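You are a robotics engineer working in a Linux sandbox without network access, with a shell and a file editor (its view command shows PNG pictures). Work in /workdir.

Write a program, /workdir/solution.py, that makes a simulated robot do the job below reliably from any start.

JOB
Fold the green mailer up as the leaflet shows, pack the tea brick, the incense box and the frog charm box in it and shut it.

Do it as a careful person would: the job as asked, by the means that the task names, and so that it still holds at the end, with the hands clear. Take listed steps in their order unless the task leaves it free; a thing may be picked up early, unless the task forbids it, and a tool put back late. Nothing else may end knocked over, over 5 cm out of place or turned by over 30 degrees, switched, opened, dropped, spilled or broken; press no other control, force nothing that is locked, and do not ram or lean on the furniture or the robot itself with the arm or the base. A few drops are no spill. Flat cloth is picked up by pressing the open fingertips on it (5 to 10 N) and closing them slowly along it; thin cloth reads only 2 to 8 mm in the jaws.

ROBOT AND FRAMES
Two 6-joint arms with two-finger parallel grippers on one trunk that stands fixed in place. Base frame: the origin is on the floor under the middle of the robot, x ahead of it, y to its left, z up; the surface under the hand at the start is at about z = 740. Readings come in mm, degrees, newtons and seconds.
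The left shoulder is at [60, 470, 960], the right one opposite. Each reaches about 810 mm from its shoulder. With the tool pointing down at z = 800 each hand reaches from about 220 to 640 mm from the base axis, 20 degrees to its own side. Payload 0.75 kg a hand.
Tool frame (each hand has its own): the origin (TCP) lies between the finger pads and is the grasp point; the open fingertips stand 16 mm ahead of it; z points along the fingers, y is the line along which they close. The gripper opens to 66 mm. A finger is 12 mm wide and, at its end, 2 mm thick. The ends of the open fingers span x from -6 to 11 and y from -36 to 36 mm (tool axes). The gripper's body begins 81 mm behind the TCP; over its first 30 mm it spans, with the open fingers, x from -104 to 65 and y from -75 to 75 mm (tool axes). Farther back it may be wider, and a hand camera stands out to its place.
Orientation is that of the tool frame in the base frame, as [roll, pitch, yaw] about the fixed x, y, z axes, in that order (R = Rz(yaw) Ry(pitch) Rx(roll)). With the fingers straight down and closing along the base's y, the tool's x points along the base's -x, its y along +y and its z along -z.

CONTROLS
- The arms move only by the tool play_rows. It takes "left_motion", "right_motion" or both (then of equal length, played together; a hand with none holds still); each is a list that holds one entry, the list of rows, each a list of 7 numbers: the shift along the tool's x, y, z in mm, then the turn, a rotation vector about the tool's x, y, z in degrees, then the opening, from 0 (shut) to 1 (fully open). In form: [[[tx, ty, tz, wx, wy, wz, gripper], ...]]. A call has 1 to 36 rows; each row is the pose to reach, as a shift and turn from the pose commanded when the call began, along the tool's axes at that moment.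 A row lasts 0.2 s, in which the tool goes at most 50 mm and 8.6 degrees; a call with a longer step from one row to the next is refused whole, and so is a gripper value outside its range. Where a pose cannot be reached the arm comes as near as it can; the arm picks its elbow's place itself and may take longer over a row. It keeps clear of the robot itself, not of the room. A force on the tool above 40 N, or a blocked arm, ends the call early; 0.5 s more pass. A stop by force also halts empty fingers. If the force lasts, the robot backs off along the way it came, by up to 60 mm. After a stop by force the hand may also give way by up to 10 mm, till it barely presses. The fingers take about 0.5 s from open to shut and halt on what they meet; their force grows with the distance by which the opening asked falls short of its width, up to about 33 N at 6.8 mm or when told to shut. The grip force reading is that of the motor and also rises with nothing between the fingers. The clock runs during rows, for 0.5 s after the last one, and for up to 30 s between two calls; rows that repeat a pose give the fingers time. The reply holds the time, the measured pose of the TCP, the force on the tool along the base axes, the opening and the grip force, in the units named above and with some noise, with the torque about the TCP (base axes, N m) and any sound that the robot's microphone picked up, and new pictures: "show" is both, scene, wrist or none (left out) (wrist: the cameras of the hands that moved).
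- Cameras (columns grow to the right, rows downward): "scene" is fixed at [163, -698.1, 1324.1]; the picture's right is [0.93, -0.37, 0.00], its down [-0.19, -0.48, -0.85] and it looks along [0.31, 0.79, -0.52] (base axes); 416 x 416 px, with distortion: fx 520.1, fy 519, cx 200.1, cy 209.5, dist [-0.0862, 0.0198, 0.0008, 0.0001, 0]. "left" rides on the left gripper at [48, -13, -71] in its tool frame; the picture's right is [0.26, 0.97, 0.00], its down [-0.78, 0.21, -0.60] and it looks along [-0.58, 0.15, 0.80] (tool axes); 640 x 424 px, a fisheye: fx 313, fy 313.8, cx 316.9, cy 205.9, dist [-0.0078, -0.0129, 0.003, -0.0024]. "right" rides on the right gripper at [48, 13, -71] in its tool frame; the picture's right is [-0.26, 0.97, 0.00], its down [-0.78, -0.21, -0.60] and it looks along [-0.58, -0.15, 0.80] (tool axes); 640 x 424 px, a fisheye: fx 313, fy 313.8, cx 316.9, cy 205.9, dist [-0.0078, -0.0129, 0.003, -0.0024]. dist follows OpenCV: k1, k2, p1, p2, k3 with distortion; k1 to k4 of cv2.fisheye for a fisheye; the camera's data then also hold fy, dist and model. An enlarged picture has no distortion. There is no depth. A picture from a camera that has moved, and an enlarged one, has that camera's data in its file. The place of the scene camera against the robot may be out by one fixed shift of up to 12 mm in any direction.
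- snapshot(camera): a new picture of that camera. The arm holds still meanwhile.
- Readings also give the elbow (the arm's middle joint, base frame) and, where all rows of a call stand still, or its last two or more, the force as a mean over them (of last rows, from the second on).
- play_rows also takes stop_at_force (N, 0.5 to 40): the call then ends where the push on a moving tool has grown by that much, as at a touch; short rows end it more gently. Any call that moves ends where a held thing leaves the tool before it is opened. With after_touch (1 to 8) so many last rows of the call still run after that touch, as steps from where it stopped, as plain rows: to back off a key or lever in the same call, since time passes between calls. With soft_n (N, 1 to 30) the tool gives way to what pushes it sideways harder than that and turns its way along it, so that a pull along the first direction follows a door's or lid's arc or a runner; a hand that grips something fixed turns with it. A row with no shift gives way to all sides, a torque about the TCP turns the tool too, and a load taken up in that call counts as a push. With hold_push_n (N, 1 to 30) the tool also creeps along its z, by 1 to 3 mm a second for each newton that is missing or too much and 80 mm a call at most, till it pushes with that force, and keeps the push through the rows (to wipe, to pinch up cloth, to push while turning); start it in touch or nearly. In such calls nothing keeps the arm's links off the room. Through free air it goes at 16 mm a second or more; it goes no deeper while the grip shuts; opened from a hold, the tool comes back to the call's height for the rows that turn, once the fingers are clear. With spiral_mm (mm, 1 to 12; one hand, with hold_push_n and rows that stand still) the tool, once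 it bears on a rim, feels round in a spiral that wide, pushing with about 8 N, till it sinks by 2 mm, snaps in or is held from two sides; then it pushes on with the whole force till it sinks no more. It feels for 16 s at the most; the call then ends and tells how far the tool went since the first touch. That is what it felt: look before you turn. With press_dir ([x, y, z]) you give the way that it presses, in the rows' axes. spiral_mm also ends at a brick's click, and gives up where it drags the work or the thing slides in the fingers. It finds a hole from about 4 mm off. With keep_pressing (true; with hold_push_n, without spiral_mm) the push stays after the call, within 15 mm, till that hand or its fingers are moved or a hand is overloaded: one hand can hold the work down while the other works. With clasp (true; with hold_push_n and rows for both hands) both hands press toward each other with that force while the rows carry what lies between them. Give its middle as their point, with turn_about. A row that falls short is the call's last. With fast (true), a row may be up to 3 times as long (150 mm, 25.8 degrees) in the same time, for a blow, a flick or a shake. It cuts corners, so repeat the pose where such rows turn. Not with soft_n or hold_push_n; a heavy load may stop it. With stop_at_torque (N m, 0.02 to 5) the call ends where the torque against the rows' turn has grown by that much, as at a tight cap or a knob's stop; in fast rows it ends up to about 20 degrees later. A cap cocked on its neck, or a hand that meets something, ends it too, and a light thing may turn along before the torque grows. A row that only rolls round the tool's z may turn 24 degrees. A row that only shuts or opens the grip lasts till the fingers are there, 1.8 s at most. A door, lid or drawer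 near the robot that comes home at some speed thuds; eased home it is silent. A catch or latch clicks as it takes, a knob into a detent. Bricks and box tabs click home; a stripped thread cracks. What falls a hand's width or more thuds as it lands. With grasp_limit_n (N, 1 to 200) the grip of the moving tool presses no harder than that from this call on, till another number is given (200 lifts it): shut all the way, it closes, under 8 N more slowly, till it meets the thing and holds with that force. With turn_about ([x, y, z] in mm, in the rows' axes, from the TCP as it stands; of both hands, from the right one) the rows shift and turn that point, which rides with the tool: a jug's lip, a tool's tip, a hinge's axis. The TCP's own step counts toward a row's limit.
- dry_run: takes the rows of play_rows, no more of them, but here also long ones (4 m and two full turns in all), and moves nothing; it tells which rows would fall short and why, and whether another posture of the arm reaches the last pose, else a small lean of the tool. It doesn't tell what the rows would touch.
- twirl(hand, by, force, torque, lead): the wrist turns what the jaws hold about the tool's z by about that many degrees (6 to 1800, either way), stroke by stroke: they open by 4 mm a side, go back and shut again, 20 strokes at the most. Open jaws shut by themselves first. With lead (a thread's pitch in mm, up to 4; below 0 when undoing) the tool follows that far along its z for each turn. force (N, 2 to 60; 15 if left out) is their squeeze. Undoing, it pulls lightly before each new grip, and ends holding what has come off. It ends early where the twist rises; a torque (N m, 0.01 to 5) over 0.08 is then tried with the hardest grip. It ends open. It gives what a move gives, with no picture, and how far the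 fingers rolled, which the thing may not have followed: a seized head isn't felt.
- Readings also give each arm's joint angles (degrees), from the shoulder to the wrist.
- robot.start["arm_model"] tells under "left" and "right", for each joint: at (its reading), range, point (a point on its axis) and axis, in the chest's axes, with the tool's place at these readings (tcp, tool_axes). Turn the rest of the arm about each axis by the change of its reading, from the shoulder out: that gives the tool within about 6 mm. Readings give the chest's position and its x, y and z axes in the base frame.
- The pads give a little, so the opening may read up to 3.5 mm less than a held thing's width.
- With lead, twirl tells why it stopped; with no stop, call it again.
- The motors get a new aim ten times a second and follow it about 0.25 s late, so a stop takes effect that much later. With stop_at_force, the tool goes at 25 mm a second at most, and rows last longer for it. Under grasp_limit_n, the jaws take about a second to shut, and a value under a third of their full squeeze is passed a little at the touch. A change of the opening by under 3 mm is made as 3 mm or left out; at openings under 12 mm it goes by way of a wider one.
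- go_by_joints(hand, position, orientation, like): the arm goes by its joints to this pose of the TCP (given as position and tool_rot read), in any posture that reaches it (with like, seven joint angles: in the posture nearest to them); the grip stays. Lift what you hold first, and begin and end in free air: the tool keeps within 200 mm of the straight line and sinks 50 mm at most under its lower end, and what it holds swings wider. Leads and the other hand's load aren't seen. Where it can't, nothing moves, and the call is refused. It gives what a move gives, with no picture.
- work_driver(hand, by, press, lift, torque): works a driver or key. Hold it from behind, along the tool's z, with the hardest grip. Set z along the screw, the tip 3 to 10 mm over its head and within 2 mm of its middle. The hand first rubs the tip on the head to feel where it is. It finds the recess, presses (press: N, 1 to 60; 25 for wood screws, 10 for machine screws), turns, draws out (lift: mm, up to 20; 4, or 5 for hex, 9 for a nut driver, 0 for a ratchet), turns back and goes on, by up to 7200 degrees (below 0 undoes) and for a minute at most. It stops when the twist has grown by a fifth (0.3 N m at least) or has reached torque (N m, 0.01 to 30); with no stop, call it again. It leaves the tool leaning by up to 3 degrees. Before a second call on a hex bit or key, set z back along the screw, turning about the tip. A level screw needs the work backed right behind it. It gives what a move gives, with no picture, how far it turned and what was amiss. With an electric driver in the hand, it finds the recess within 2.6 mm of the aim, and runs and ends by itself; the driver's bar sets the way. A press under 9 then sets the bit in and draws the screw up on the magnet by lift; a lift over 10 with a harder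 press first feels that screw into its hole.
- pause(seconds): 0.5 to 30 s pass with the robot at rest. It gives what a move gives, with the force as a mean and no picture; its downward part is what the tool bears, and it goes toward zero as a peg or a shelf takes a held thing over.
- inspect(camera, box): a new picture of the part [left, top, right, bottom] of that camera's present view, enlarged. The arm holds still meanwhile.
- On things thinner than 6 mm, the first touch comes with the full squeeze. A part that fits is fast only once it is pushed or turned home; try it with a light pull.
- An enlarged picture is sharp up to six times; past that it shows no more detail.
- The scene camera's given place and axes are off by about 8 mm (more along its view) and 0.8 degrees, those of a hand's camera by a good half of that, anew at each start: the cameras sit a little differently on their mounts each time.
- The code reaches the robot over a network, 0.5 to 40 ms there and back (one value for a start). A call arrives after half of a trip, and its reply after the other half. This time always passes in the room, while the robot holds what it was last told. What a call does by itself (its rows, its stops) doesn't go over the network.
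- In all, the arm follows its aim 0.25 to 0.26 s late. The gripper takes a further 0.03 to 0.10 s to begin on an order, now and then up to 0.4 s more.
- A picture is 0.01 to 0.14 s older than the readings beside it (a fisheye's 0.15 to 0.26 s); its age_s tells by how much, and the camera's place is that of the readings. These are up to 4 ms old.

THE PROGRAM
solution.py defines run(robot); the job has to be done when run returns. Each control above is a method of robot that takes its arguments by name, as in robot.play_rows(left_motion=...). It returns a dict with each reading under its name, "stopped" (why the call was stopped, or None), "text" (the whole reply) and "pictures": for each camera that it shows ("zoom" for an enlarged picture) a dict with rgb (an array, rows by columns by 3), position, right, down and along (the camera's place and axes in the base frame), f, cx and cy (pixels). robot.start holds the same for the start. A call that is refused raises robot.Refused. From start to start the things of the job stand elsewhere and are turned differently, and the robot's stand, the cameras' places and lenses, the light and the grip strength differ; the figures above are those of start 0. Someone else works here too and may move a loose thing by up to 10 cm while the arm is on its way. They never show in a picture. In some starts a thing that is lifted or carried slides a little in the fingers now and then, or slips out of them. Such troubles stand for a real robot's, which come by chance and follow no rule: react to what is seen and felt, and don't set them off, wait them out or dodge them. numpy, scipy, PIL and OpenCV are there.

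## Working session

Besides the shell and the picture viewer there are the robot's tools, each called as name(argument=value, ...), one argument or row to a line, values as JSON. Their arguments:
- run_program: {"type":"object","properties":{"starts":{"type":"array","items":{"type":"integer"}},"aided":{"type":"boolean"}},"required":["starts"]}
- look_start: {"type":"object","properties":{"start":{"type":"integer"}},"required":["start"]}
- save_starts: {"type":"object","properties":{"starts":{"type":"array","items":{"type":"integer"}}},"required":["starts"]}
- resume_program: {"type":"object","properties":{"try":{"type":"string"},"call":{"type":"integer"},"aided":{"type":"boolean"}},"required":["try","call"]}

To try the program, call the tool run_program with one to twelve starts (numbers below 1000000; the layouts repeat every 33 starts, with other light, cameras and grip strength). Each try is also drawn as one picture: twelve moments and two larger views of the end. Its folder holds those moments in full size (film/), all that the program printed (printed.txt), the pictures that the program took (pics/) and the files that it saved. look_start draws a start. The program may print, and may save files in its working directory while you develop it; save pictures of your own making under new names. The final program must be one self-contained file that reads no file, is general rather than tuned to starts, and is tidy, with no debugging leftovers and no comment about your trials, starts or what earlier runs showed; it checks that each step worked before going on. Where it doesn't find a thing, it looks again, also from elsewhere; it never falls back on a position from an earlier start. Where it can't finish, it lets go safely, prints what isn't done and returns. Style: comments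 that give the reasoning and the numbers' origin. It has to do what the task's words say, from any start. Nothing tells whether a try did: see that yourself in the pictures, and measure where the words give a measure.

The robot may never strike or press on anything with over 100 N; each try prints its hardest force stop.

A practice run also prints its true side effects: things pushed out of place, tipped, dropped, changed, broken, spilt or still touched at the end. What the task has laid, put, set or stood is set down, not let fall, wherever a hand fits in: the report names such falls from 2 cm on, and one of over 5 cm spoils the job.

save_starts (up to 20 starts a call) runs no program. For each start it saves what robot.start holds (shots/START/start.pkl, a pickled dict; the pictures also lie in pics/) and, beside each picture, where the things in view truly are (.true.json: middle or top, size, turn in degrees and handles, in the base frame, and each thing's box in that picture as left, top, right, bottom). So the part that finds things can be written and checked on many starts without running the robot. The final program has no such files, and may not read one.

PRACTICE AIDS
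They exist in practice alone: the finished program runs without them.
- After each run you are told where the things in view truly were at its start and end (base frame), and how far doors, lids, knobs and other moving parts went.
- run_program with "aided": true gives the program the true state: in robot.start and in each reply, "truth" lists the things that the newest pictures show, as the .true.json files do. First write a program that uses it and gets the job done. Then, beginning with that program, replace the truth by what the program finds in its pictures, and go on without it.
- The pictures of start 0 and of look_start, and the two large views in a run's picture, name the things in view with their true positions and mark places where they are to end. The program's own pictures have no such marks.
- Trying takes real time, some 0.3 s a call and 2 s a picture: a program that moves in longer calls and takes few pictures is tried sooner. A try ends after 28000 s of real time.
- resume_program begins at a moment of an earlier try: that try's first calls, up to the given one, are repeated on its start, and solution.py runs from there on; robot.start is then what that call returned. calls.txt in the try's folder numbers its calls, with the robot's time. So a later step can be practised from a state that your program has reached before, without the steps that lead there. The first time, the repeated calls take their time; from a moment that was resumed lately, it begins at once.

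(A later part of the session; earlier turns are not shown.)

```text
truly, at the start (base frame, mm): green mailer middle [312.0, 101.0, 741.0], turned -119.0 degrees; tea brick middle [530.0, 280.0, 748.0], turned 147.0 degrees; green mailer inside top [315.0, 99.0, 743.0], turned -119.0 degrees; incense box middle [390.0, -233.0, 748.0], turned -118.0 degrees; frog charm box middle [506.0, -216.0, 748.0], turned -59.0 degrees; green mailer left wall top middle [388.0, 241.0, 741.0], turned to -0.0 degrees (shut 90.0, open 0.0); green mailer left back ear middle [436.0, 156.0, 741.0], turned to 0.0 degrees (shut 90.0, open 0.0); green mailer left outer wall middle [370.0, 208.0, 741.0], turned to -0.0 degrees (shut 90.0, open 0.0); green mailer left inner wall middle [405.0, 272.0, 741.0], turned to -0.0 degrees (shut 90.0, open 0.0); green mailer left lid wing middle [506.0, 111.0, 741.0], turned to 0.0 degrees (shut 90.0, open 0.0); green mailer left front ear middle [291.0, 235.0, 741.0], turned to -0.0 degrees (shut 90.0, open 0.0); green mailer back wall middle [385.0, 61.0, 741.0], turned to -0.0 degrees (shut 90.0, open 0.0); green mailer lid middle [458.0, 21.0, 741.0], turned to -0.0 degrees (shut 90.0, open 0.0); green mailer front wall middle [238.0, 142.0, 741.0], turned to 0.0 degrees (shut 90.0, open 0.0); green mailer right lid wing middle [408.0, -67.0, 741.0], turned to 0.0 degrees (shut 90.0, open 0.0); green mailer right back ear middle [332.0, -32.0, 741.0], turned to 0.0 degrees (shut 90.0, open 0.0)
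truly, at the end (base frame, mm): green mailer middle [401.0, 3.0, 741.0], turned -87.0 degrees; tea brick middle [530.0, 280.0, 748.0], turned 147.0 degrees; green mailer inside top [405.0, 4.0, 743.0], turned -87.0 degrees; incense box middle [289.0, -289.0, 748.0], turned -89.0 degrees; frog charm box middle [500.0, -285.0, 748.0], turned -44.0 degrees; green mailer left lid wing middle [447.0, 108.0, 857.0], turned to 0.1 degrees (shut 90.0, open 0.0); green mailer right lid wing middle [459.0, -95.0, 857.0], turned to -1.5 degrees (shut 90.0, open 0.0); green mailer left wall top middle [396.0, 89.0, 808.0], turned to 93.4 degrees (shut 90.0, open 0.0); green mailer right inner wall middle [411.0, -188.0, 765.0], turned to 6.4 degrees (shut 90.0, open 0.0); green mailer right wall top middle [409.0, -154.0, 752.0], turned to 7.1 degrees (shut 90.0, open 0.0); green mailer tuck flap middle [451.0, 6.0, 936.0], turned to 5.7 degrees (shut 90.0, open 0.0); green mailer left outer wall middle [396.0, 92.0, 775.0], turned to 89.6 degrees (shut 90.0, open 0.0); green mailer right front ear middle [378.0, -83.0, 773.0], turned to 89.0 degrees (shut 90.0, open 0.0); green mailer left inner wall middle [396.0, 85.0, 775.0], turned to 86.0 degrees (shut 90.0, open 0.0); green mailer right outer wall middle [407.0, -118.0, 746.0], turned to 8.1 degrees (shut 90.0, open 0.0); green mailer right back ear middle [434.0, -80.0, 774.0], turned to 89.2 degrees (shut 90.0, open 0.0)
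truly, parts that move: green mailer left wall top turns from 90 (shut) to 0 (open) degrees: -0 at the start, -0.3 to 93.6 on the way, 93.4 at the end; green mailer left back ear turns from 90 (shut) to 0 (open) degrees: 0 at the start, -34.2 to 170 on the way, 89.4 at the end; green mailer left outer wall turns from 90 (shut) to 0 (open) degrees: -0 at the start, -0 to 90.5 on the way, 89.6 at the end; green mailer left inner wall turns from 90 (shut) to 0 (open) degrees: -0 at the start, -0 to 112.2 on the way, 86 at the end; green mailer left lid wing turns from 90 (shut) to 0 (open) degrees: 0 at the start, 0 to 0.1 on the way, 0.1 at the end; green mailer left front ear turns from 90 (shut) to 0 (open) degrees: -0 at the start, -28.7 to 172 on the way, 89.5 at the end; green mailer back wall turns from 90 (shut) to 0 (open) degrees: -0 at the start, -0 to 150.6 on the way, 89.9 at the end; green mailer lid turns from 90 (shut) to 0 (open) degrees: -0 at the start, -1.5 to 7.2 on the way, -1.3 at the end
FAIL 575 Trouble('raising the side walls and rolling them in')

start 25: the program ran to its end; ended at 1170 s after 426 calls; force stops 1, the hardest at 40 N; side effects: none; picture: runs/087_start25/film.png
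truly, at the start (base frame, mm): green mailer middle [298.0, 32.0, 741.0], turned -69.0 degrees; tea brick middle [406.0, 322.0, 748.0], turned -40.0 degrees; green mailer inside top [302.0, 33.0, 743.0], turned -69.0 degrees; incense box middle [542.0, -233.0, 748.0], turned 124.0 degrees; frog charm box middle [325.0, -260.0, 748.0], turned 68.0 degrees; green mailer right wall top middle [355.0, -116.0, 741.0], turned to -0.0 degrees (shut 90.0, open 0.0); green mailer right inner wall middle [368.0, -150.0, 741.0], turned to -0.0 degrees (shut 90.0, open 0.0); green mailer right outer wall middle [342.0, -82.0, 741.0], turned to -0.0 degrees (shut 90.0, open 0.0); green mailer right front ear middle [260.0, -98.0, 741.0], turned to -0.0 degrees (shut 90.0, open 0.0); green mailer right back ear middle [414.0, -38.0, 741.0], turned to 0.0 degrees (shut 90.0, open 0.0); green mailer left outer wall middle [254.0, 145.0, 741.0], turned to -0.0 degrees (shut 90.0, open 0.0); green mailer left front ear middle [182.0, 102.0, 741.0], turned to -0.0 degrees (shut 90.0, open 0.0); green mailer front wall middle [220.0, 1.0, 741.0], turned to 0.0 degrees (shut 90.0, open 0.0); green mailer left wall top middle [240.0, 180.0, 741.0], turned to -0.0 degrees (shut 90.0, open 0.0); green mailer left back ear middle [336.0, 161.0, 741.0], turned to 0.0 degrees (shut 90.0, open 0.0); green mailer back wall middle [376.0, 62.0, 741.0], turned to -0.0 degrees (shut 90.0, open 0.0)
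truly, at the end (base frame, mm): green mailer middle [407.0, -1.0, 741.0], turned -94.0 degrees; tea brick middle [287.0, 328.0, 748.0], turned -90.0 degrees; green mailer inside top [411.0, -1.0, 743.0], turned -94.0 degrees; incense box middle [542.0, -233.0, 748.0], turned 124.0 degrees; frog charm box middle [480.0, -311.0, 748.0], turned -1.0 degrees; green mailer right lid wing middle [461.0, -107.0, 856.0], turned to 1.4 degrees (shut 90.0, open 0.0); green mailer left wall top middle [416.0, 129.0, 797.0], turned to 33.6 degrees (shut 90.0, open 0.0); green mailer left lid wing middle [476.0, 96.0, 856.0], turned to 0.1 degrees (shut 90.0, open 0.0); green mailer left inner wall middle [414.0, 98.0, 811.0], turned to 76.3 degrees (shut 90.0, open 0.0); green mailer right inner wall middle [393.0, -195.0, 742.0], turned to 0.1 degrees (shut 90.0, open 0.0); green mailer left outer wall middle [414.0, 108.0, 768.0], turned to 51.4 degrees (shut 90.0, open 0.0); green mailer left front ear middle [382.0, 85.0, 775.0], turned to 92.0 degrees (shut 90.0, open 0.0); green mailer right front ear middle [371.0, -82.0, 775.0], turned to 93.0 degrees (shut 90.0, open 0.0); green mailer right wall top middle [396.0, -160.0, 742.0], turned to 0.8 degrees (shut 90.0, open 0.0); green mailer tuck flap middle [473.0, -6.0, 935.0], turned to 6.5 degrees (shut 90.0, open 0.0); green mailer right back ear middle [433.0, -88.0, 776.0], turned to 89.5 degrees (shut 90.0, open 0.0)
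truly, parts that move: green mailer right wall top turns from 90 (shut) to 0 (open) degrees: -0 at the start, -0.3 to 1 on the way, 0.8 at the end; green mailer right inner wall turns from 90 (shut) to 0 (open) degrees: -0 at the start, -0 to 0.3 on the way, 0.1 at the end; green mailer right outer wall turns from 90 (shut) to 0 (open) degrees: -0 at the start, -0 to 0.1 on the way, 0 at the end; green mailer right front ear turns from 90 (shut) to 0 (open) degrees: -0 at the start, -29.1 to 172 on the way, 93 at the end; green mailer right back ear turns from 90 (shut) to 0 (open) degrees: 0 at the start, -29.2 to 168.6 on the way, 89.5 at the end; green mailer left outer wall turns from 90 (shut) to 0 (open) degrees: -0 at the start, -0 to 90.4 on the way, 51.4 at the end; green mailer left front ear turns from 90 (shut) to 0 (open) degrees: -0 at the start, -29.1 to 172 on the way, 92 at the end; green mailer front wall turns from 90 (shut) to 0 (open) degrees: 0 at the start, 0 to 149.4 on the way, 86.7 at the end
FAIL 426 Trouble('raising the side walls and rolling them in')

start 28: the program ran to its end; ended at 1687 s after 622 calls; force stops 0; side effects: none; picture: runs/087_start28/film.png
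truly, at the start (base frame, mm): green mailer middle [334.0, 52.0, 741.0], turned -88.0 degrees; tea brick middle [481.0, 293.0, 748.0], turned -70.0 degrees; green mailer inside top [338.0, 52.0, 743.0], turned -88.0 degrees; incense box middle [513.0, -136.0, 748.0], turned 24.0 degrees; frog charm box middle [485.0, -242.0, 748.0], turned 136.0 degrees; green mailer right wall top middle [341.0, -107.0, 741.0], turned to -0.0 degrees (shut 90.0, open 0.0); green mailer right inner wall middle [343.0, -143.0, 741.0], turned to -0.0 degrees (shut 90.0, open 0.0); green mailer right outer wall middle [339.0, -70.0, 741.0], turned to -0.0 degrees (shut 90.0, open 0.0); green mailer right front ear middle [256.0, -59.0, 741.0], turned to -0.0 degrees (shut 90.0, open 0.0); green mailer right back ear middle [421.0, -52.0, 741.0], turned to 0.0 degrees (shut 90.0, open 0.0); green mailer left back ear middle [412.0, 162.0, 741.0], turned to 0.0 degrees (shut 90.0, open 0.0); green mailer left wall top middle [327.0, 211.0, 741.0], turned to -0.0 degrees (shut 90.0, open 0.0); green mailer left outer wall middle [329.0, 174.0, 741.0], turned to -0.0 degrees (shut 90.0, open 0.0); green mailer left inner wall middle [326.0, 246.0, 741.0], turned to -0.0 degrees (shut 90.0, open 0.0); green mailer left lid wing middle [495.0, 160.0, 741.0], turned to 0.0 degrees (shut 90.0, open 0.0); green mailer left front ear middle [247.0, 155.0, 741.0], turned to -0.0 degrees (shut 90.0, open 0.0)
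truly, at the end (base frame, mm): green mailer middle [410.0, 29.0, 741.0], turned -90.0 degrees; tea brick middle [418.0, 72.0, 751.0], turned -5.0 degrees; green mailer inside top [414.0, 29.0, 743.0], turned -90.0 degrees; incense box middle [422.0, -40.0, 751.0], turned -176.0 degrees; frog charm box middle [285.0, -279.0, 748.0], turned 89.0 degrees; green mailer left lid wing middle [464.0, 130.0, 857.0], turned to 0.1 degrees (shut 90.0, open 0.0); green mailer left wall top middle [410.0, 114.0, 809.0], turned to 84.4 degrees (shut 90.0, open 0.0); green mailer right lid wing middle [463.0, -73.0, 857.0], turned to 0.8 degrees (shut 90.0, open 0.0); green mailer left outer wall middle [410.0, 118.0, 775.0], turned to 89.6 degrees (shut 90.0, open 0.0); green mailer tuck flap middle [463.0, 29.0, 936.0], turned to 7.1 degrees (shut 90.0, open 0.0); green mailer right inner wall middle [409.0, -149.0, 777.0], turned to 43.5 degrees (shut 90.0, open 0.0); green mailer left inner wall middle [410.0, 110.0, 777.0], turned to 95.0 degrees (shut 90.0, open 0.0); green mailer left back ear middle [439.0, 114.0, 774.0], turned to 89.4 degrees (shut 90.0, open 0.0); green mailer lid middle [464.0, 29.0, 857.0], turned to -1.0 degrees (shut 90.0, open 0.0); green mailer right wall top middle [409.0, -129.0, 748.0], turned to 10.8 degrees (shut 90.0, open 0.0); green mailer right front ear middle [381.0, -60.0, 773.0], turned to 78.3 degrees (shut 90.0, open 0.0)
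truly, parts that move: green mailer right wall top turns from 90 (shut) to 0 (open) degrees: -0 at the start, -0.1 to 32.2 on the way, 10.8 at the end; green mailer right inner wall turns from 90 (shut) to 0 (open) degrees: -0 at the start, -0 to 88.4 on the way, 43.5 at the end; green mailer right outer wall turns from 90 (shut) to 0 (open) degrees: -0 at the start, -0 to 19.4 on the way, 4.8 at the end; green mailer right front ear turns from 90 (shut) to 0 (open) degrees: -0 at the start, -28.9 to 172 on the way, 78.3 at the end; green mailer right back ear turns from 90 (shut) to 0 (open) degrees: 0 at the start, -34 to 169.7 on the way, 71.3 at the end; green mailer left back ear turns from 90 (shut) to 0 (open) degrees: 0 at the start, -34 to 171.3 on the way, 89.4 at the end; green mailer left wall top turns from 90 (shut) to 0 (open) degrees: -0 at the start, -0.4 to 84.4 on the way, 84.4 at the end; green mailer left outer wall turns from 90 (shut) to 0 (open) degrees: -0 at the start, -1.5 to 90.4 on the way, 89.6 at the end
FAIL 617 Trouble('packing the incense box')

start 31: the program ran to its end; ended at 1440 s after 529 calls; force stops 1, the hardest at 40 N; side effects: none; picture: runs/087_start31/film.png
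truly, at the start (base frame, mm): green mailer middle [263.0, -39.0, 741.0], turned -94.0 degrees; tea brick middle [400.0, 332.0, 748.0], turned -1.0 degrees; green mailer inside top [267.0, -39.0, 743.0], turned -94.0 degrees; incense box middle [431.0, -293.0, 748.0], turned -68.0 degrees; frog charm box middle [527.0, -231.0, 748.0], turned 134.0 degrees; green mailer left back ear middle [352.0, 63.0, 741.0], turned to 0.0 degrees (shut 90.0, open 0.0); green mailer right lid wing middle [422.0, -151.0, 741.0], turned to 0.0 degrees (shut 90.0, open 0.0); green mailer left outer wall middle [270.0, 83.0, 741.0], turned to -0.0 degrees (shut 90.0, open 0.0); green mailer right back ear middle [338.0, -151.0, 741.0], turned to 0.0 degrees (shut 90.0, open 0.0); green mailer left wall top middle [273.0, 120.0, 741.0], turned to -0.0 degrees (shut 90.0, open 0.0); green mailer left lid wing middle [435.0, 52.0, 741.0], turned to 0.0 degrees (shut 90.0, open 0.0); green mailer back wall middle [347.0, -44.0, 741.0], turned to -0.0 degrees (shut 90.0, open 0.0); green mailer left inner wall middle [275.0, 155.0, 741.0], turned to -0.0 degrees (shut 90.0, open 0.0); green mailer right inner wall middle [251.0, -233.0, 741.0], turned to -0.0 degrees (shut 90.0, open 0.0); green mailer right wall top middle [253.0, -198.0, 741.0], turned to -0.0 degrees (shut 90.0, open 0.0); green mailer lid middle [429.0, -49.0, 741.0], turned to -0.0 degrees (shut 90.0, open 0.0)
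truly, at the end (base frame, mm): green mailer middle [399.0, 8.0, 741.0], turned -85.0 degrees; tea brick middle [281.0, 343.0, 748.0], turned 91.0 degrees; green mailer inside top [403.0, 8.0, 743.0], turned -85.0 degrees; incense box middle [497.0, -306.0, 748.0], turned -44.0 degrees; frog charm box middle [527.0, -231.0, 748.0], turned 134.0 degrees; green mailer left lid wing middle [442.0, 114.0, 857.0], turned to 0.0 degrees (shut 90.0, open 0.0); green mailer right lid wing middle [458.0, -89.0, 857.0], turned to 1.3 degrees (shut 90.0, open 0.0); green mailer right wall top middle [410.0, -122.0, 797.0], turned to 33.4 degrees (shut 90.0, open 0.0); green mailer right inner wall middle [407.0, -91.0, 811.0], turned to 76.7 degrees (shut 90.0, open 0.0); green mailer left wall top middle [392.0, 93.0, 808.0], turned to 93.6 degrees (shut 90.0, open 0.0); green mailer tuck flap middle [447.0, 12.0, 936.0], turned to 7.3 degrees (shut 90.0, open 0.0); green mailer left outer wall middle [392.0, 96.0, 775.0], turned to 89.6 degrees (shut 90.0, open 0.0); green mailer right outer wall middle [408.0, -101.0, 768.0], turned to 51.5 degrees (shut 90.0, open 0.0); green mailer left inner wall middle [392.0, 89.0, 775.0], turned to 85.7 degrees (shut 90.0, open 0.0); green mailer right front ear middle [378.0, -78.0, 773.0], turned to 92.0 degrees (shut 90.0, open 0.0); green mailer right back ear middle [435.0, -74.0, 774.0], turned to 89.5 degrees (shut 90.0, open 0.0)
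truly, parts that move: green mailer left back ear turns from 90 (shut) to 0 (open) degrees: 0 at the start, -34.8 to 170.7 on the way, 89.4 at the end; green mailer right lid wing turns from 90 (shut) to 0 (open) degrees: 0 at the start, 0 to 7.4 on the way, 1.3 at the end; green mailer left outer wall turns from 90 (shut) to 0 (open) degrees: -0 at the start, -0 to 90.6 on the way, 89.6 at the end; green mailer right back ear turns from 90 (shut) to 0 (open) degrees: 0 at the start, -34.8 to 172 on the way, 89.5 at the end; green mailer left wall top turns from 90 (shut) to 0 (open) degrees: -0 at the start, -0.2 to 94.9 on the way, 93.6 at the end; green mailer left lid wing turns from 90 (shut) to 0 (open) degrees: 0 at the start, 0 to 0.1 on the way, 0 at the end; green mailer back wall turns from 90 (shut) to 0 (open) degrees: -0 at the start, -0 to 150.8 on the way, 89.2 at the end; green mailer left inner wall turns from 90 (shut) to 0 (open) degrees: -0 at the start, -0 to 115 on the way, 85.7 at the end
FAIL 529 Trouble('raising the side walls and rolling them in')
```

```bash
cd /workdir
for s in 2 4 5 10 12 14 19 21 25 28 31; do echo "== $s"; W=130 dev/tr.sh 087_start$s "stood|   over at|  down at -?[0-9] 8|click|force on the tool" | head -7; done
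```

```text
== 2
384    stood at -11 94 74 miss -0.1 2.4 -1.6 F -0 3 2 gap 31.1 | oF -1 -1 11 | FE+=96 BE+=93 S+=91 T+=17 I+=49
389    over at 0 83 17 miss 2.5 -1.2 4.0 F -0 2 -0 gap 14.8 | oF 2 1 13 | FE+=90 BE+=89 T+=70 I+=107
391 ! ['heard: click']
392    down at 0 85 14 miss 2.3 -0.3 0.5 F 5 -5 16 gap 8.9 | oF 2 1 11 | back=88 T+=82 I+=99
475    stood at -11 93 75 miss 0.1 2.2 -1.2 F 1 4 2 gap 30.0 | oF 0 -2 11 | S-=90 T-=15 I-=48
480    over at -0 83 18 miss 2.0 -1.4 5.4 F 0 -1 0 gap 14.8 | oF -0 -1 11 | FE-=90 T-=70 I-=107
482 ! ['heard: click']
== 4
337 ! ['stopped in row 21 (left hand): the force on the tool passed its limit at 40 N (the readings are from after the stop); the 
339 TROUBLE Trouble('a move was cut short: stopped in row 21 (left hand): the force on the tool passed its limit at 40 N (the read
389    stood at -14 90 73 miss -3.3 -1.5 -3.0 F -1 1 -1 gap 30.6 | oF -0 1 12 | 
392    over at -1 84 15 miss 1.4 0.0 2.1 F 3 -4 -0 gap 14.4 | oF -0 2 12 | FE+=90
395    down at -1 86 13 miss 0.8 1.0 -0.6 F 5 -2 17 gap 2.3 | oF 1 4 10 | 
427    stood at -14 62 69 miss -0.7 0.7 -1.4 F 3 -2 -1 gap 65.7 | oF 1 1 13 | 
429    over at -1 84 14 miss 1.5 -0.8 2.0 F 2 -3 -0 gap 14.8 | oF -0 -0 12 | FE+=90
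== 5
407    stood at -11 93 75 miss -0.2 2.2 -0.9 F 0 2 1 gap 30.1 | oF -1 -2 12 | S+=90 T+=11 I+=50
412    over at -1 84 16 miss 1.3 -0.3 3.2 F -3 2 0 gap 15.8 | oF 1 2 9 | FE+=90 T+=70 I+=106
415    down at -3 85 10 miss -1.2 -0.1 -4.4 F 5 -8 11 gap 9.0 | oF -0 2 10 | T+=68 I+=112
428    stood at -9 60 86 miss 4.4 -1.9 14.9 F -0 0 5 gap 64.0 | oF -1 -4 13 | FE+=106 BE+=122 S+=62 T+=54 I+=62
429 ! ['stopped in row 17 (left hand): the force on the tool passed its limit at 40 N (the readings are from after the stop); the 
431 TROUBLE Trouble('a move was cut short: stopped in row 17 (left hand): the force on the tool passed its limit at 40 N (the read
454    stood at -14 63 72 miss -0.3 1.3 0.8 F 0 -1 -0 gap 66.0 | oF -0 -2 12 | S+=87
== 10
389    stood at -10 92 75 miss 1.3 0.9 -0.5 F 2 1 2 gap 30.2 | oF -2 1 12 | BE+=91 S+=90 T+=14 I+=48
394    over at -1 83 18 miss 1.3 -1.1 5.0 F -0 -0 1 gap 14.8 | oF -1 1 10 | FE+=90 BE+=89 T+=70 I+=107
396 ! ['heard: click']
397    down at -1 85 12 miss 0.8 -0.3 -1.8 F 4 -5 15 gap 9.0 | oF 1 1 11 | back=88 T+=81 I+=99
482    stood at -11 93 76 miss 0.2 2.3 0.5 F -3 2 2 gap 31.5 | oF -1 -0 12 | BE-=90 S-=90 T-=13 I-=50
487    over at 0 84 17 miss 2.3 -0.3 4.3 F 0 1 0 gap 15.6 | oF -3 -6 14 | FE-=90 T-=70 I-=107
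489 ! ['heard: click']
== 12
396    stood at -11 93 75 miss -0.6 2.2 -1.1 F -1 4 2 gap 30.1 | oF -0 -0 12 | S+=90 T+=14 I+=52
399    over at -1 84 16 miss 1.5 -0.8 3.4 F 2 -3 0 gap 15.4 | oF -1 -2 13 | FE+=90 BE+=90 T+=64 I+=112
402    down at -3 85 8 miss -1.5 0.1 -6.0 F 2 -3 12 gap 8.8 | oF 0 -2 12 | I+=117
415    stood at -8 64 85 miss 5.6 2.5 13.8 F -6 10 15 gap 64.5 | oF -0 -3 16 | FE+=128 BE+=117 S+=58 T+=52 I+=65
416 ! ['stopped in row 17 (left hand): the force on the tool passed its limit at 40 N (the readings are from after the stop); the 
418 TROUBLE Trouble('a move was cut short: stopped in row 17 (left hand): the force on the tool passed its limit at 40 N (the read
443    stood at -13 64 70 miss 0.2 2.6 -0.8 F 2 -1 -1 gap 66.0 | oF -1 -2 10 | S+=86
== 14
116 ! ['stopped in row 5 (left hand): the force on the tool passed its limit at 40 N (the readings are from after the stop); the c
118 TROUBLE Trouble('a move was cut short: stopped in row 5 (left hand): the force on the tool passed its limit at 40 N (the readi
414    stood at -11 93 74 miss 0.0 1.6 -1.7 F -1 5 4 gap 31.8 | oF -0 1 12 | FE+=95 BE+=92 S+=90 T+=19 I+=44
419    over at -0 83 18 miss 2.2 -1.5 5.2 F 1 -2 0 gap 14.5 | oF -1 1 12 | FE+=90 BE+=90 T+=70 I+=108
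421 ! ['heard: click']
422    down at -1 84 12 miss 1.3 -0.8 -1.9 F 6 -7 14 gap 9.2 | oF -0 1 11 | back=88 T+=81 I+=99
509    stood at -10 91 75 miss 0.4 0.3 -0.4 F -0 2 0 gap 30.4 | oF 0 -0 10 | S-=90 T-=16 I-=45
== 19
382    stood at -11 91 76 miss -0.5 0.1 0.5 F 0 2 1 gap 31.7 | oF -1 -2 12 | BE+=91 S+=90 T+=9 I+=58
385    over at -1 83 17 miss 1.0 -1.3 4.8 F -1 2 1 gap 15.8 | oF -1 -3 13 | FE+=90 T+=47 I+=125
388    down at -1 86 13 miss 0.6 0.9 -1.2 F 4 -4 14 gap 8.9 | oF -1 -1 12 | T+=61 I+=119
401    stood at -8 60 87 miss 5.9 -2.1 15.9 F -2 4 10 gap 65.8 | oF 0 -1 13 | FE+=94 BE+=134 S+=64 T+=44 I+=73
402 ! ['stopped in row 15 (left hand): the force on the tool passed its limit at 40 N (the readings are from after the stop); the 
404 TROUBLE Trouble('a move was cut short: stopped in row 15 (left hand): the force on the tool passed its limit at 40 N (the read
== 21
375    stood at -11 92 74 miss -0.3 1.3 -1.6 F 0 4 1 gap 31.6 | oF 0 1 10 | S+=90 T+=28 I+=30
380    over at 0 83 18 miss 2.3 -1.5 5.0 F -0 1 0 gap 14.5 | oF -2 -1 12 | FE+=90 T+=70 I+=109
382 ! ['heard: click']
383    down at -4 85 7 miss -2.5 -0.3 -7.0 F 4 -8 10 gap 9.2 | oF -2 -0 11 | back=88 T+=81 I+=99
467    stood at -14 90 74 miss -3.3 -1.6 -1.8 F -3 3 -2 gap 31.5 | oF -2 -2 12 | 
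470    over at -2 84 14 miss 0.2 -0.5 1.2 F -0 1 -0 gap 14.3 | oF -1 -1 11 | 
505    stood at -14 61 70 miss -0.6 -0.6 -0.3 F -0 1 -1 gap 66.0 | oF -0 -0 12 | 
== 25
387    stood at -11 92 76 miss -0.3 0.8 -0.1 F -0 2 1 gap 31.6 | oF -2 -1 13 | S+=90 T+=8 I+=56
392    over at -1 82 18 miss 1.2 -2.7 5.0 F -1 -0 1 gap 14.8 | oF -2 -0 12 | FE+=90 T+=52 I+=122
395    down at -4 84 9 miss -1.5 -1.2 -5.1 F 5 -7 10 gap 9.0 | oF -0 -1 12 | T+=61 I+=119
408    stood at -7 61 86 miss 6.4 -0.3 15.5 F 0 3 6 gap 64.1 | oF 1 -1 14 | FE+=94 BE+=118 S+=61 T+=44 I+=73
409 ! ['stopped in row 16 (left hand): the force on the tool passed its limit at 40 N (the readings are from after the stop); the 
411 TROUBLE Trouble('a move was cut short: stopped in row 16 (left hand): the force on the tool passed its limit at 40 N (the read
== 28
400    stood at -12 92 75 miss -0.7 0.7 -1.0 F 1 3 2 gap 31.2 | oF -0 0 11 | S+=90 T+=13 I+=48
405    over at -1 82 18 miss 0.8 -2.9 5.8 F -0 -0 1 gap 15.6 | oF -1 -2 11 | FE+=90 T+=70 I+=107
408    down at -1 82 17 miss 0.8 -2.8 2.5 F 5 -8 16 gap 8.8 | oF 0 0 9 | T+=78 I+=102
419 ! ['heard: click']
551    over at 8 19 84 miss -0.3 0.9 -1.2 F -2 1 -1 gap 45.5 | m 410.7 1.7 3.9 tea 5 21 83 0/0 inc 99 -320 8 40/0 fro -144 -272 8 
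585    over at 7 -24 84 miss -0.5 -1.4 -0.7 F -3 -2 -1 gap 35.2 | m 414.3 43.3 1.8 tea 7 41 11 -5/0 inc -1 -61 87 3/0 fro -139 -31
== 31
392    stood at -12 93 75 miss -1.6 1.9 -1.2 F -3 6 2 gap 30.3 | oF 1 -0 13 | FE+=96 BE+=93 S+=91 T+=18 I+=49
397    over at 1 83 17 miss 3.2 -1.3 4.2 F 1 -1 -0 gap 15.0 | oF -1 -1 12 | FE+=90 BE+=90 T+=70 I+=109
400    down at 1 85 16 miss 3.3 -0.2 1.9 F 5 -5 16 gap 8.8 | oF -1 -2 12 | T+=79 I+=101
411 ! ['heard: click']
485    stood at -11 92 75 miss 0.1 1.0 -0.9 F -2 4 1 gap 30.6 | oF -0 0 11 | S-=90 T-=11 I-=63
490    over at 0 84 18 miss 2.5 -0.9 5.9 F 1 -2 1 gap 15.0 | oF -2 -2 14 | FE-=90 BE-=90 T-=51 I-=123
493    down at -1 86 12 miss 1.3 0.5 -2.0 F 4 -4 14 gap 8.8 | oF -2 -3 13 | T-=61 I-=119
```

```bash
cd /workdir; echo == 8; W=150 dev/tr.sh 087_start8 | grep -A40 "mark front1" | cut -c1-150| head -22; echo == 4; W=150 dev/tr.sh 087_start4 | grep -A40 "mark fold_ears" | tail -n +5 | head -14; echo == 21; W=150 dev/tr.sh 087_start21 | grep -A12 "mark side1"; echo == 28; W=150 dev/tr.sh 087_start28 | grep -A22 "mark side1"
```

```text
== 8
119 == mark front1 t 327.8
119 # raising the back wall -1 stage 0 [0, 0, 0] m 352 11 -45 
135    loaded at 256 22 4 miss 3.9 1.6 -0.8 F 13 0 8 gap 40.6 | oF -2 1 31 | 
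136    up at 234 22 52 miss 4.2 1.8 -1.3 F 12 5 7 gap 40.3 | oF -3 -1 30 | tuck=51
140 # raising the back wall -1 stage 1 [1, 0, 0] m 356 8 -45 tuck=22
142 TROUBLE Trouble('no place to hold the blank') ['<lambda>:1670', 'lift_by:1136', 'pin:994']
147 # raising the back wall -1 stage 1 [1, 1, 0] m 356 7 -45 
147 TROUBLE Trouble('no place to hold the blank') ['<lambda>:1670', 'lift_by:1136', 'pin:994']
147 # raising the back wall -1 stage 1 [1, 2, 0] m 356 7 -45 
147 TROUBLE Trouble('no place to hold the blank') ['<lambda>:1670', 'lift_by:1136', 'pin:994']
147 # raising the back wall -1 stage 1 [1, 3, 0] m 356 7 -45 
147 TROUBLE Trouble('no place to hold the blank') ['<lambda>:1670', 'lift_by:1136', 'pin:994']
147 # raising the back wall -1 stage 1 [1, 4, 0] m 356 7 -45 
147 TROUBLE Trouble('raising the back wall') ['trial:1836', 'raise_walls:1668', 'achieve:1609']
== 4
283      slide [   0. -175.    4.] [ 0.  0. -1.]
287    slid at -14 176 4 miss 2.0 0.4 0.1 F 8 -2 14 gap 0.0 | oF 7 -1 15 | 
292 # sliding the mailer into place 1 stage 1 [1] m 398 1 1 
303    there at 45 117 115 miss 2.6 0.8 2.2 F 4 -1 -0 gap 0.0 | oF 1 1 26 | back=93 lid=4 W-=10
308 # standing the back wall up -1 stage 1 [1] m 399 -0 1 back=86 lid=2 W-=2
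308 # sides 1 stage 0 [0, 0, 0] m 399 -0 1 
327    loaded at 23 205 6 miss 0.1 3.2 -0.6 F -1 13 14 gap 46.4 | oF 2 -3 30 | 
328    up at 15 150 67 miss -8.3 -11.1 -2.8 F 1 -3 -1 gap 10.6 | oF 2 -3 29 | I+=26
335 # sides 1 stage 1 [1, 0, 0] m 399 -0 0 
337 ! ['stopped in row 21 (left hand): the force on the tool passed its limit at 40 N (the readings are from after the stop); the commanded pose is no
339 TROUBLE Trouble('a move was cut short: stopped in row 21 (left hand): the force on the tool passed its limit at 40 N (the readings are from after 
351 # sides 1 stage 1 [1, 1, 0] m 401 -9 -1 
360    cam at -12 147 50 miss -1.7 0.6 -0.8 F -1 1 -0 gap 46.5 | oF 3 6 20 | T+=-2 I+=18
361    pinched at -9 168 56 miss 1.3 -0.6 0.9 F 1 -1 -1 gap 0.0 | oF 4 5 20 | 
== 21
410 == mark side1 t 1180.5
410 # sides -1 stage 0 [0, 0, 0] m 405 2 3 
423    loaded at 22 207 6 miss -0.2 5.5 -0.2 F -1 15 11 gap 44.4 | oF -1 -9 22 | 
424    up at 16 153 65 miss -7.0 -8.4 -4.5 F 0 1 0 gap 2.7 | oF 1 -7 24 | S-=33 T-=26 I-=21
429 # sides -1 stage 1 [1, 0, 0] m 405 3 3 W-=-0 S-=10 T-=15 I-=9
440    cam at -10 134 65 miss -0.2 0.6 0.4 F -2 1 -1 gap 45.7 | oF -1 0 27 | S-=8 T-=7
441    pinched at -10 162 68 miss 0.4 -1.5 0.4 F -1 0 -1 gap 0.0 | oF -1 -0 27 | I-=6
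443    pulled at -9 112 114 miss 0.6 -0.7 0.7 F 1 -1 -1 gap 0.0 | oF -1 0 28 | 
450 # sides -1 stage 2 [1, 1, 0] m 405 2 3 
461    front held at -69 209 222 miss 0.5 0.3 1.1 F -0 -0 -1 gap 63.6 | oF -1 -1 11 | 
467    stood at -14 90 74 miss -3.3 -1.6 -1.8 F -3 3 -2 gap 31.5 | oF -2 -2 12 | 
470    over at -2 84 14 miss 0.2 -0.5 1.2 F -0 1 -0 gap 14.3 | oF -1 -1 11 | 
473    down at -3 90 6 miss -0.7 4.6 -8.3 F 3 -1 12 gap 2.6 | oF 1 0 9 | back=90 FE-=88 BE-=90
== 28
435 == mark side1 t 1226.3
435 # sides -1 stage 0 [0, 0, 0] m 411 6 3 
449    loaded at 21 207 3 miss -0.5 5.0 -0.4 F -1 14 12 gap 44.9 | oF 4 2 30 | 
450    up at 16 153 64 miss -6.0 -8.2 -3.6 F 3 3 1 gap 6.8 | oF 3 -1 28 | S-=19 T-=32 I-=41
455 # sides -1 stage 1 [1, 0, 0] m 411 7 4 S-=4 T-=19 I-=17
466    cam at -2 139 73 miss 8.0 -3.1 17.1 F 1 -0 16 gap 45.8 | oF -1 -2 29 | T-=12 I-=88
467    pinched at -4 166 70 miss 5.5 -0.7 9.5 F -1 2 3 gap 0.0 | oF -1 -2 29 | S-=-0 I-=73
475    pulled at -10 113 113 miss 0.2 0.8 -0.4 F 1 -1 -1 gap 0.0 | oF 2 5 22 | I-=44
482 # sides -1 stage 2 [1, 1, 0] m 413 13 5 
482 # sliding the mailer into place -1 stage 0 [0] m 413 13 5 
486      slide [ 0. 85. 71.] [ 0.2 -0.2 -1. ]
487 TROUBLE Trouble('the blank lies out of reach') ['<lambda>:1627', 'slide:1030']
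494 # sliding the mailer into place 1 stage 0 [1] m 413 13 5 
494      slide [ 0. 85. 71.] [ 0.2 -0.2 -1. ]
495 TROUBLE Trouble('the blank lies out of reach') ['<lambda>:1627', 'slide:1030']
502 # sliding the mailer into place 1 stage 0 [2] m 413 13 5 
502      slide [ 0. 85. 71.] [ 0.2 -0.2 -1. ]
503 TROUBLE Trouble('the blank lies out of reach') ['<lambda>:1627', 'slide:1030']
510 # sliding the mailer into place 1 stage 0 [3] m 413 13 5 
510      slide [ 0. 85. 71.] [ 0.2 -0.2 -1. ]
511 TROUBLE Trouble('the blank lies out of reach') ['<lambda>:1627', 'slide:1030']
518 # sliding the mailer into place 1 stage 0 [4] m 413 13 5 
518      slide [ 0. 85. 71.] [ 0.2 -0.2 -1. ]
```

```bash
cd /workdir; ls; wc -l src/*.py
```

```text
__pycache__
dev
pics
runs
shots
solution.py
src
start0
tmp
    72 src/a_math.py
   165 src/b_arm.py
   138 src/c_card.py
   174 src/d_see.py
    50 src/dry.py
   286 src/e_move.py
    33 src/f_job.py
   434 src/g_fold.py
    86 src/h_shut.py
   186 src/i_pack.py
   147 src/j_plan.py
    17 src/k_look.py
     6 src/t1.py
     5 src/t2.py
     7 src/t3.py
    92 src/z_dev.py
  1898 total
```

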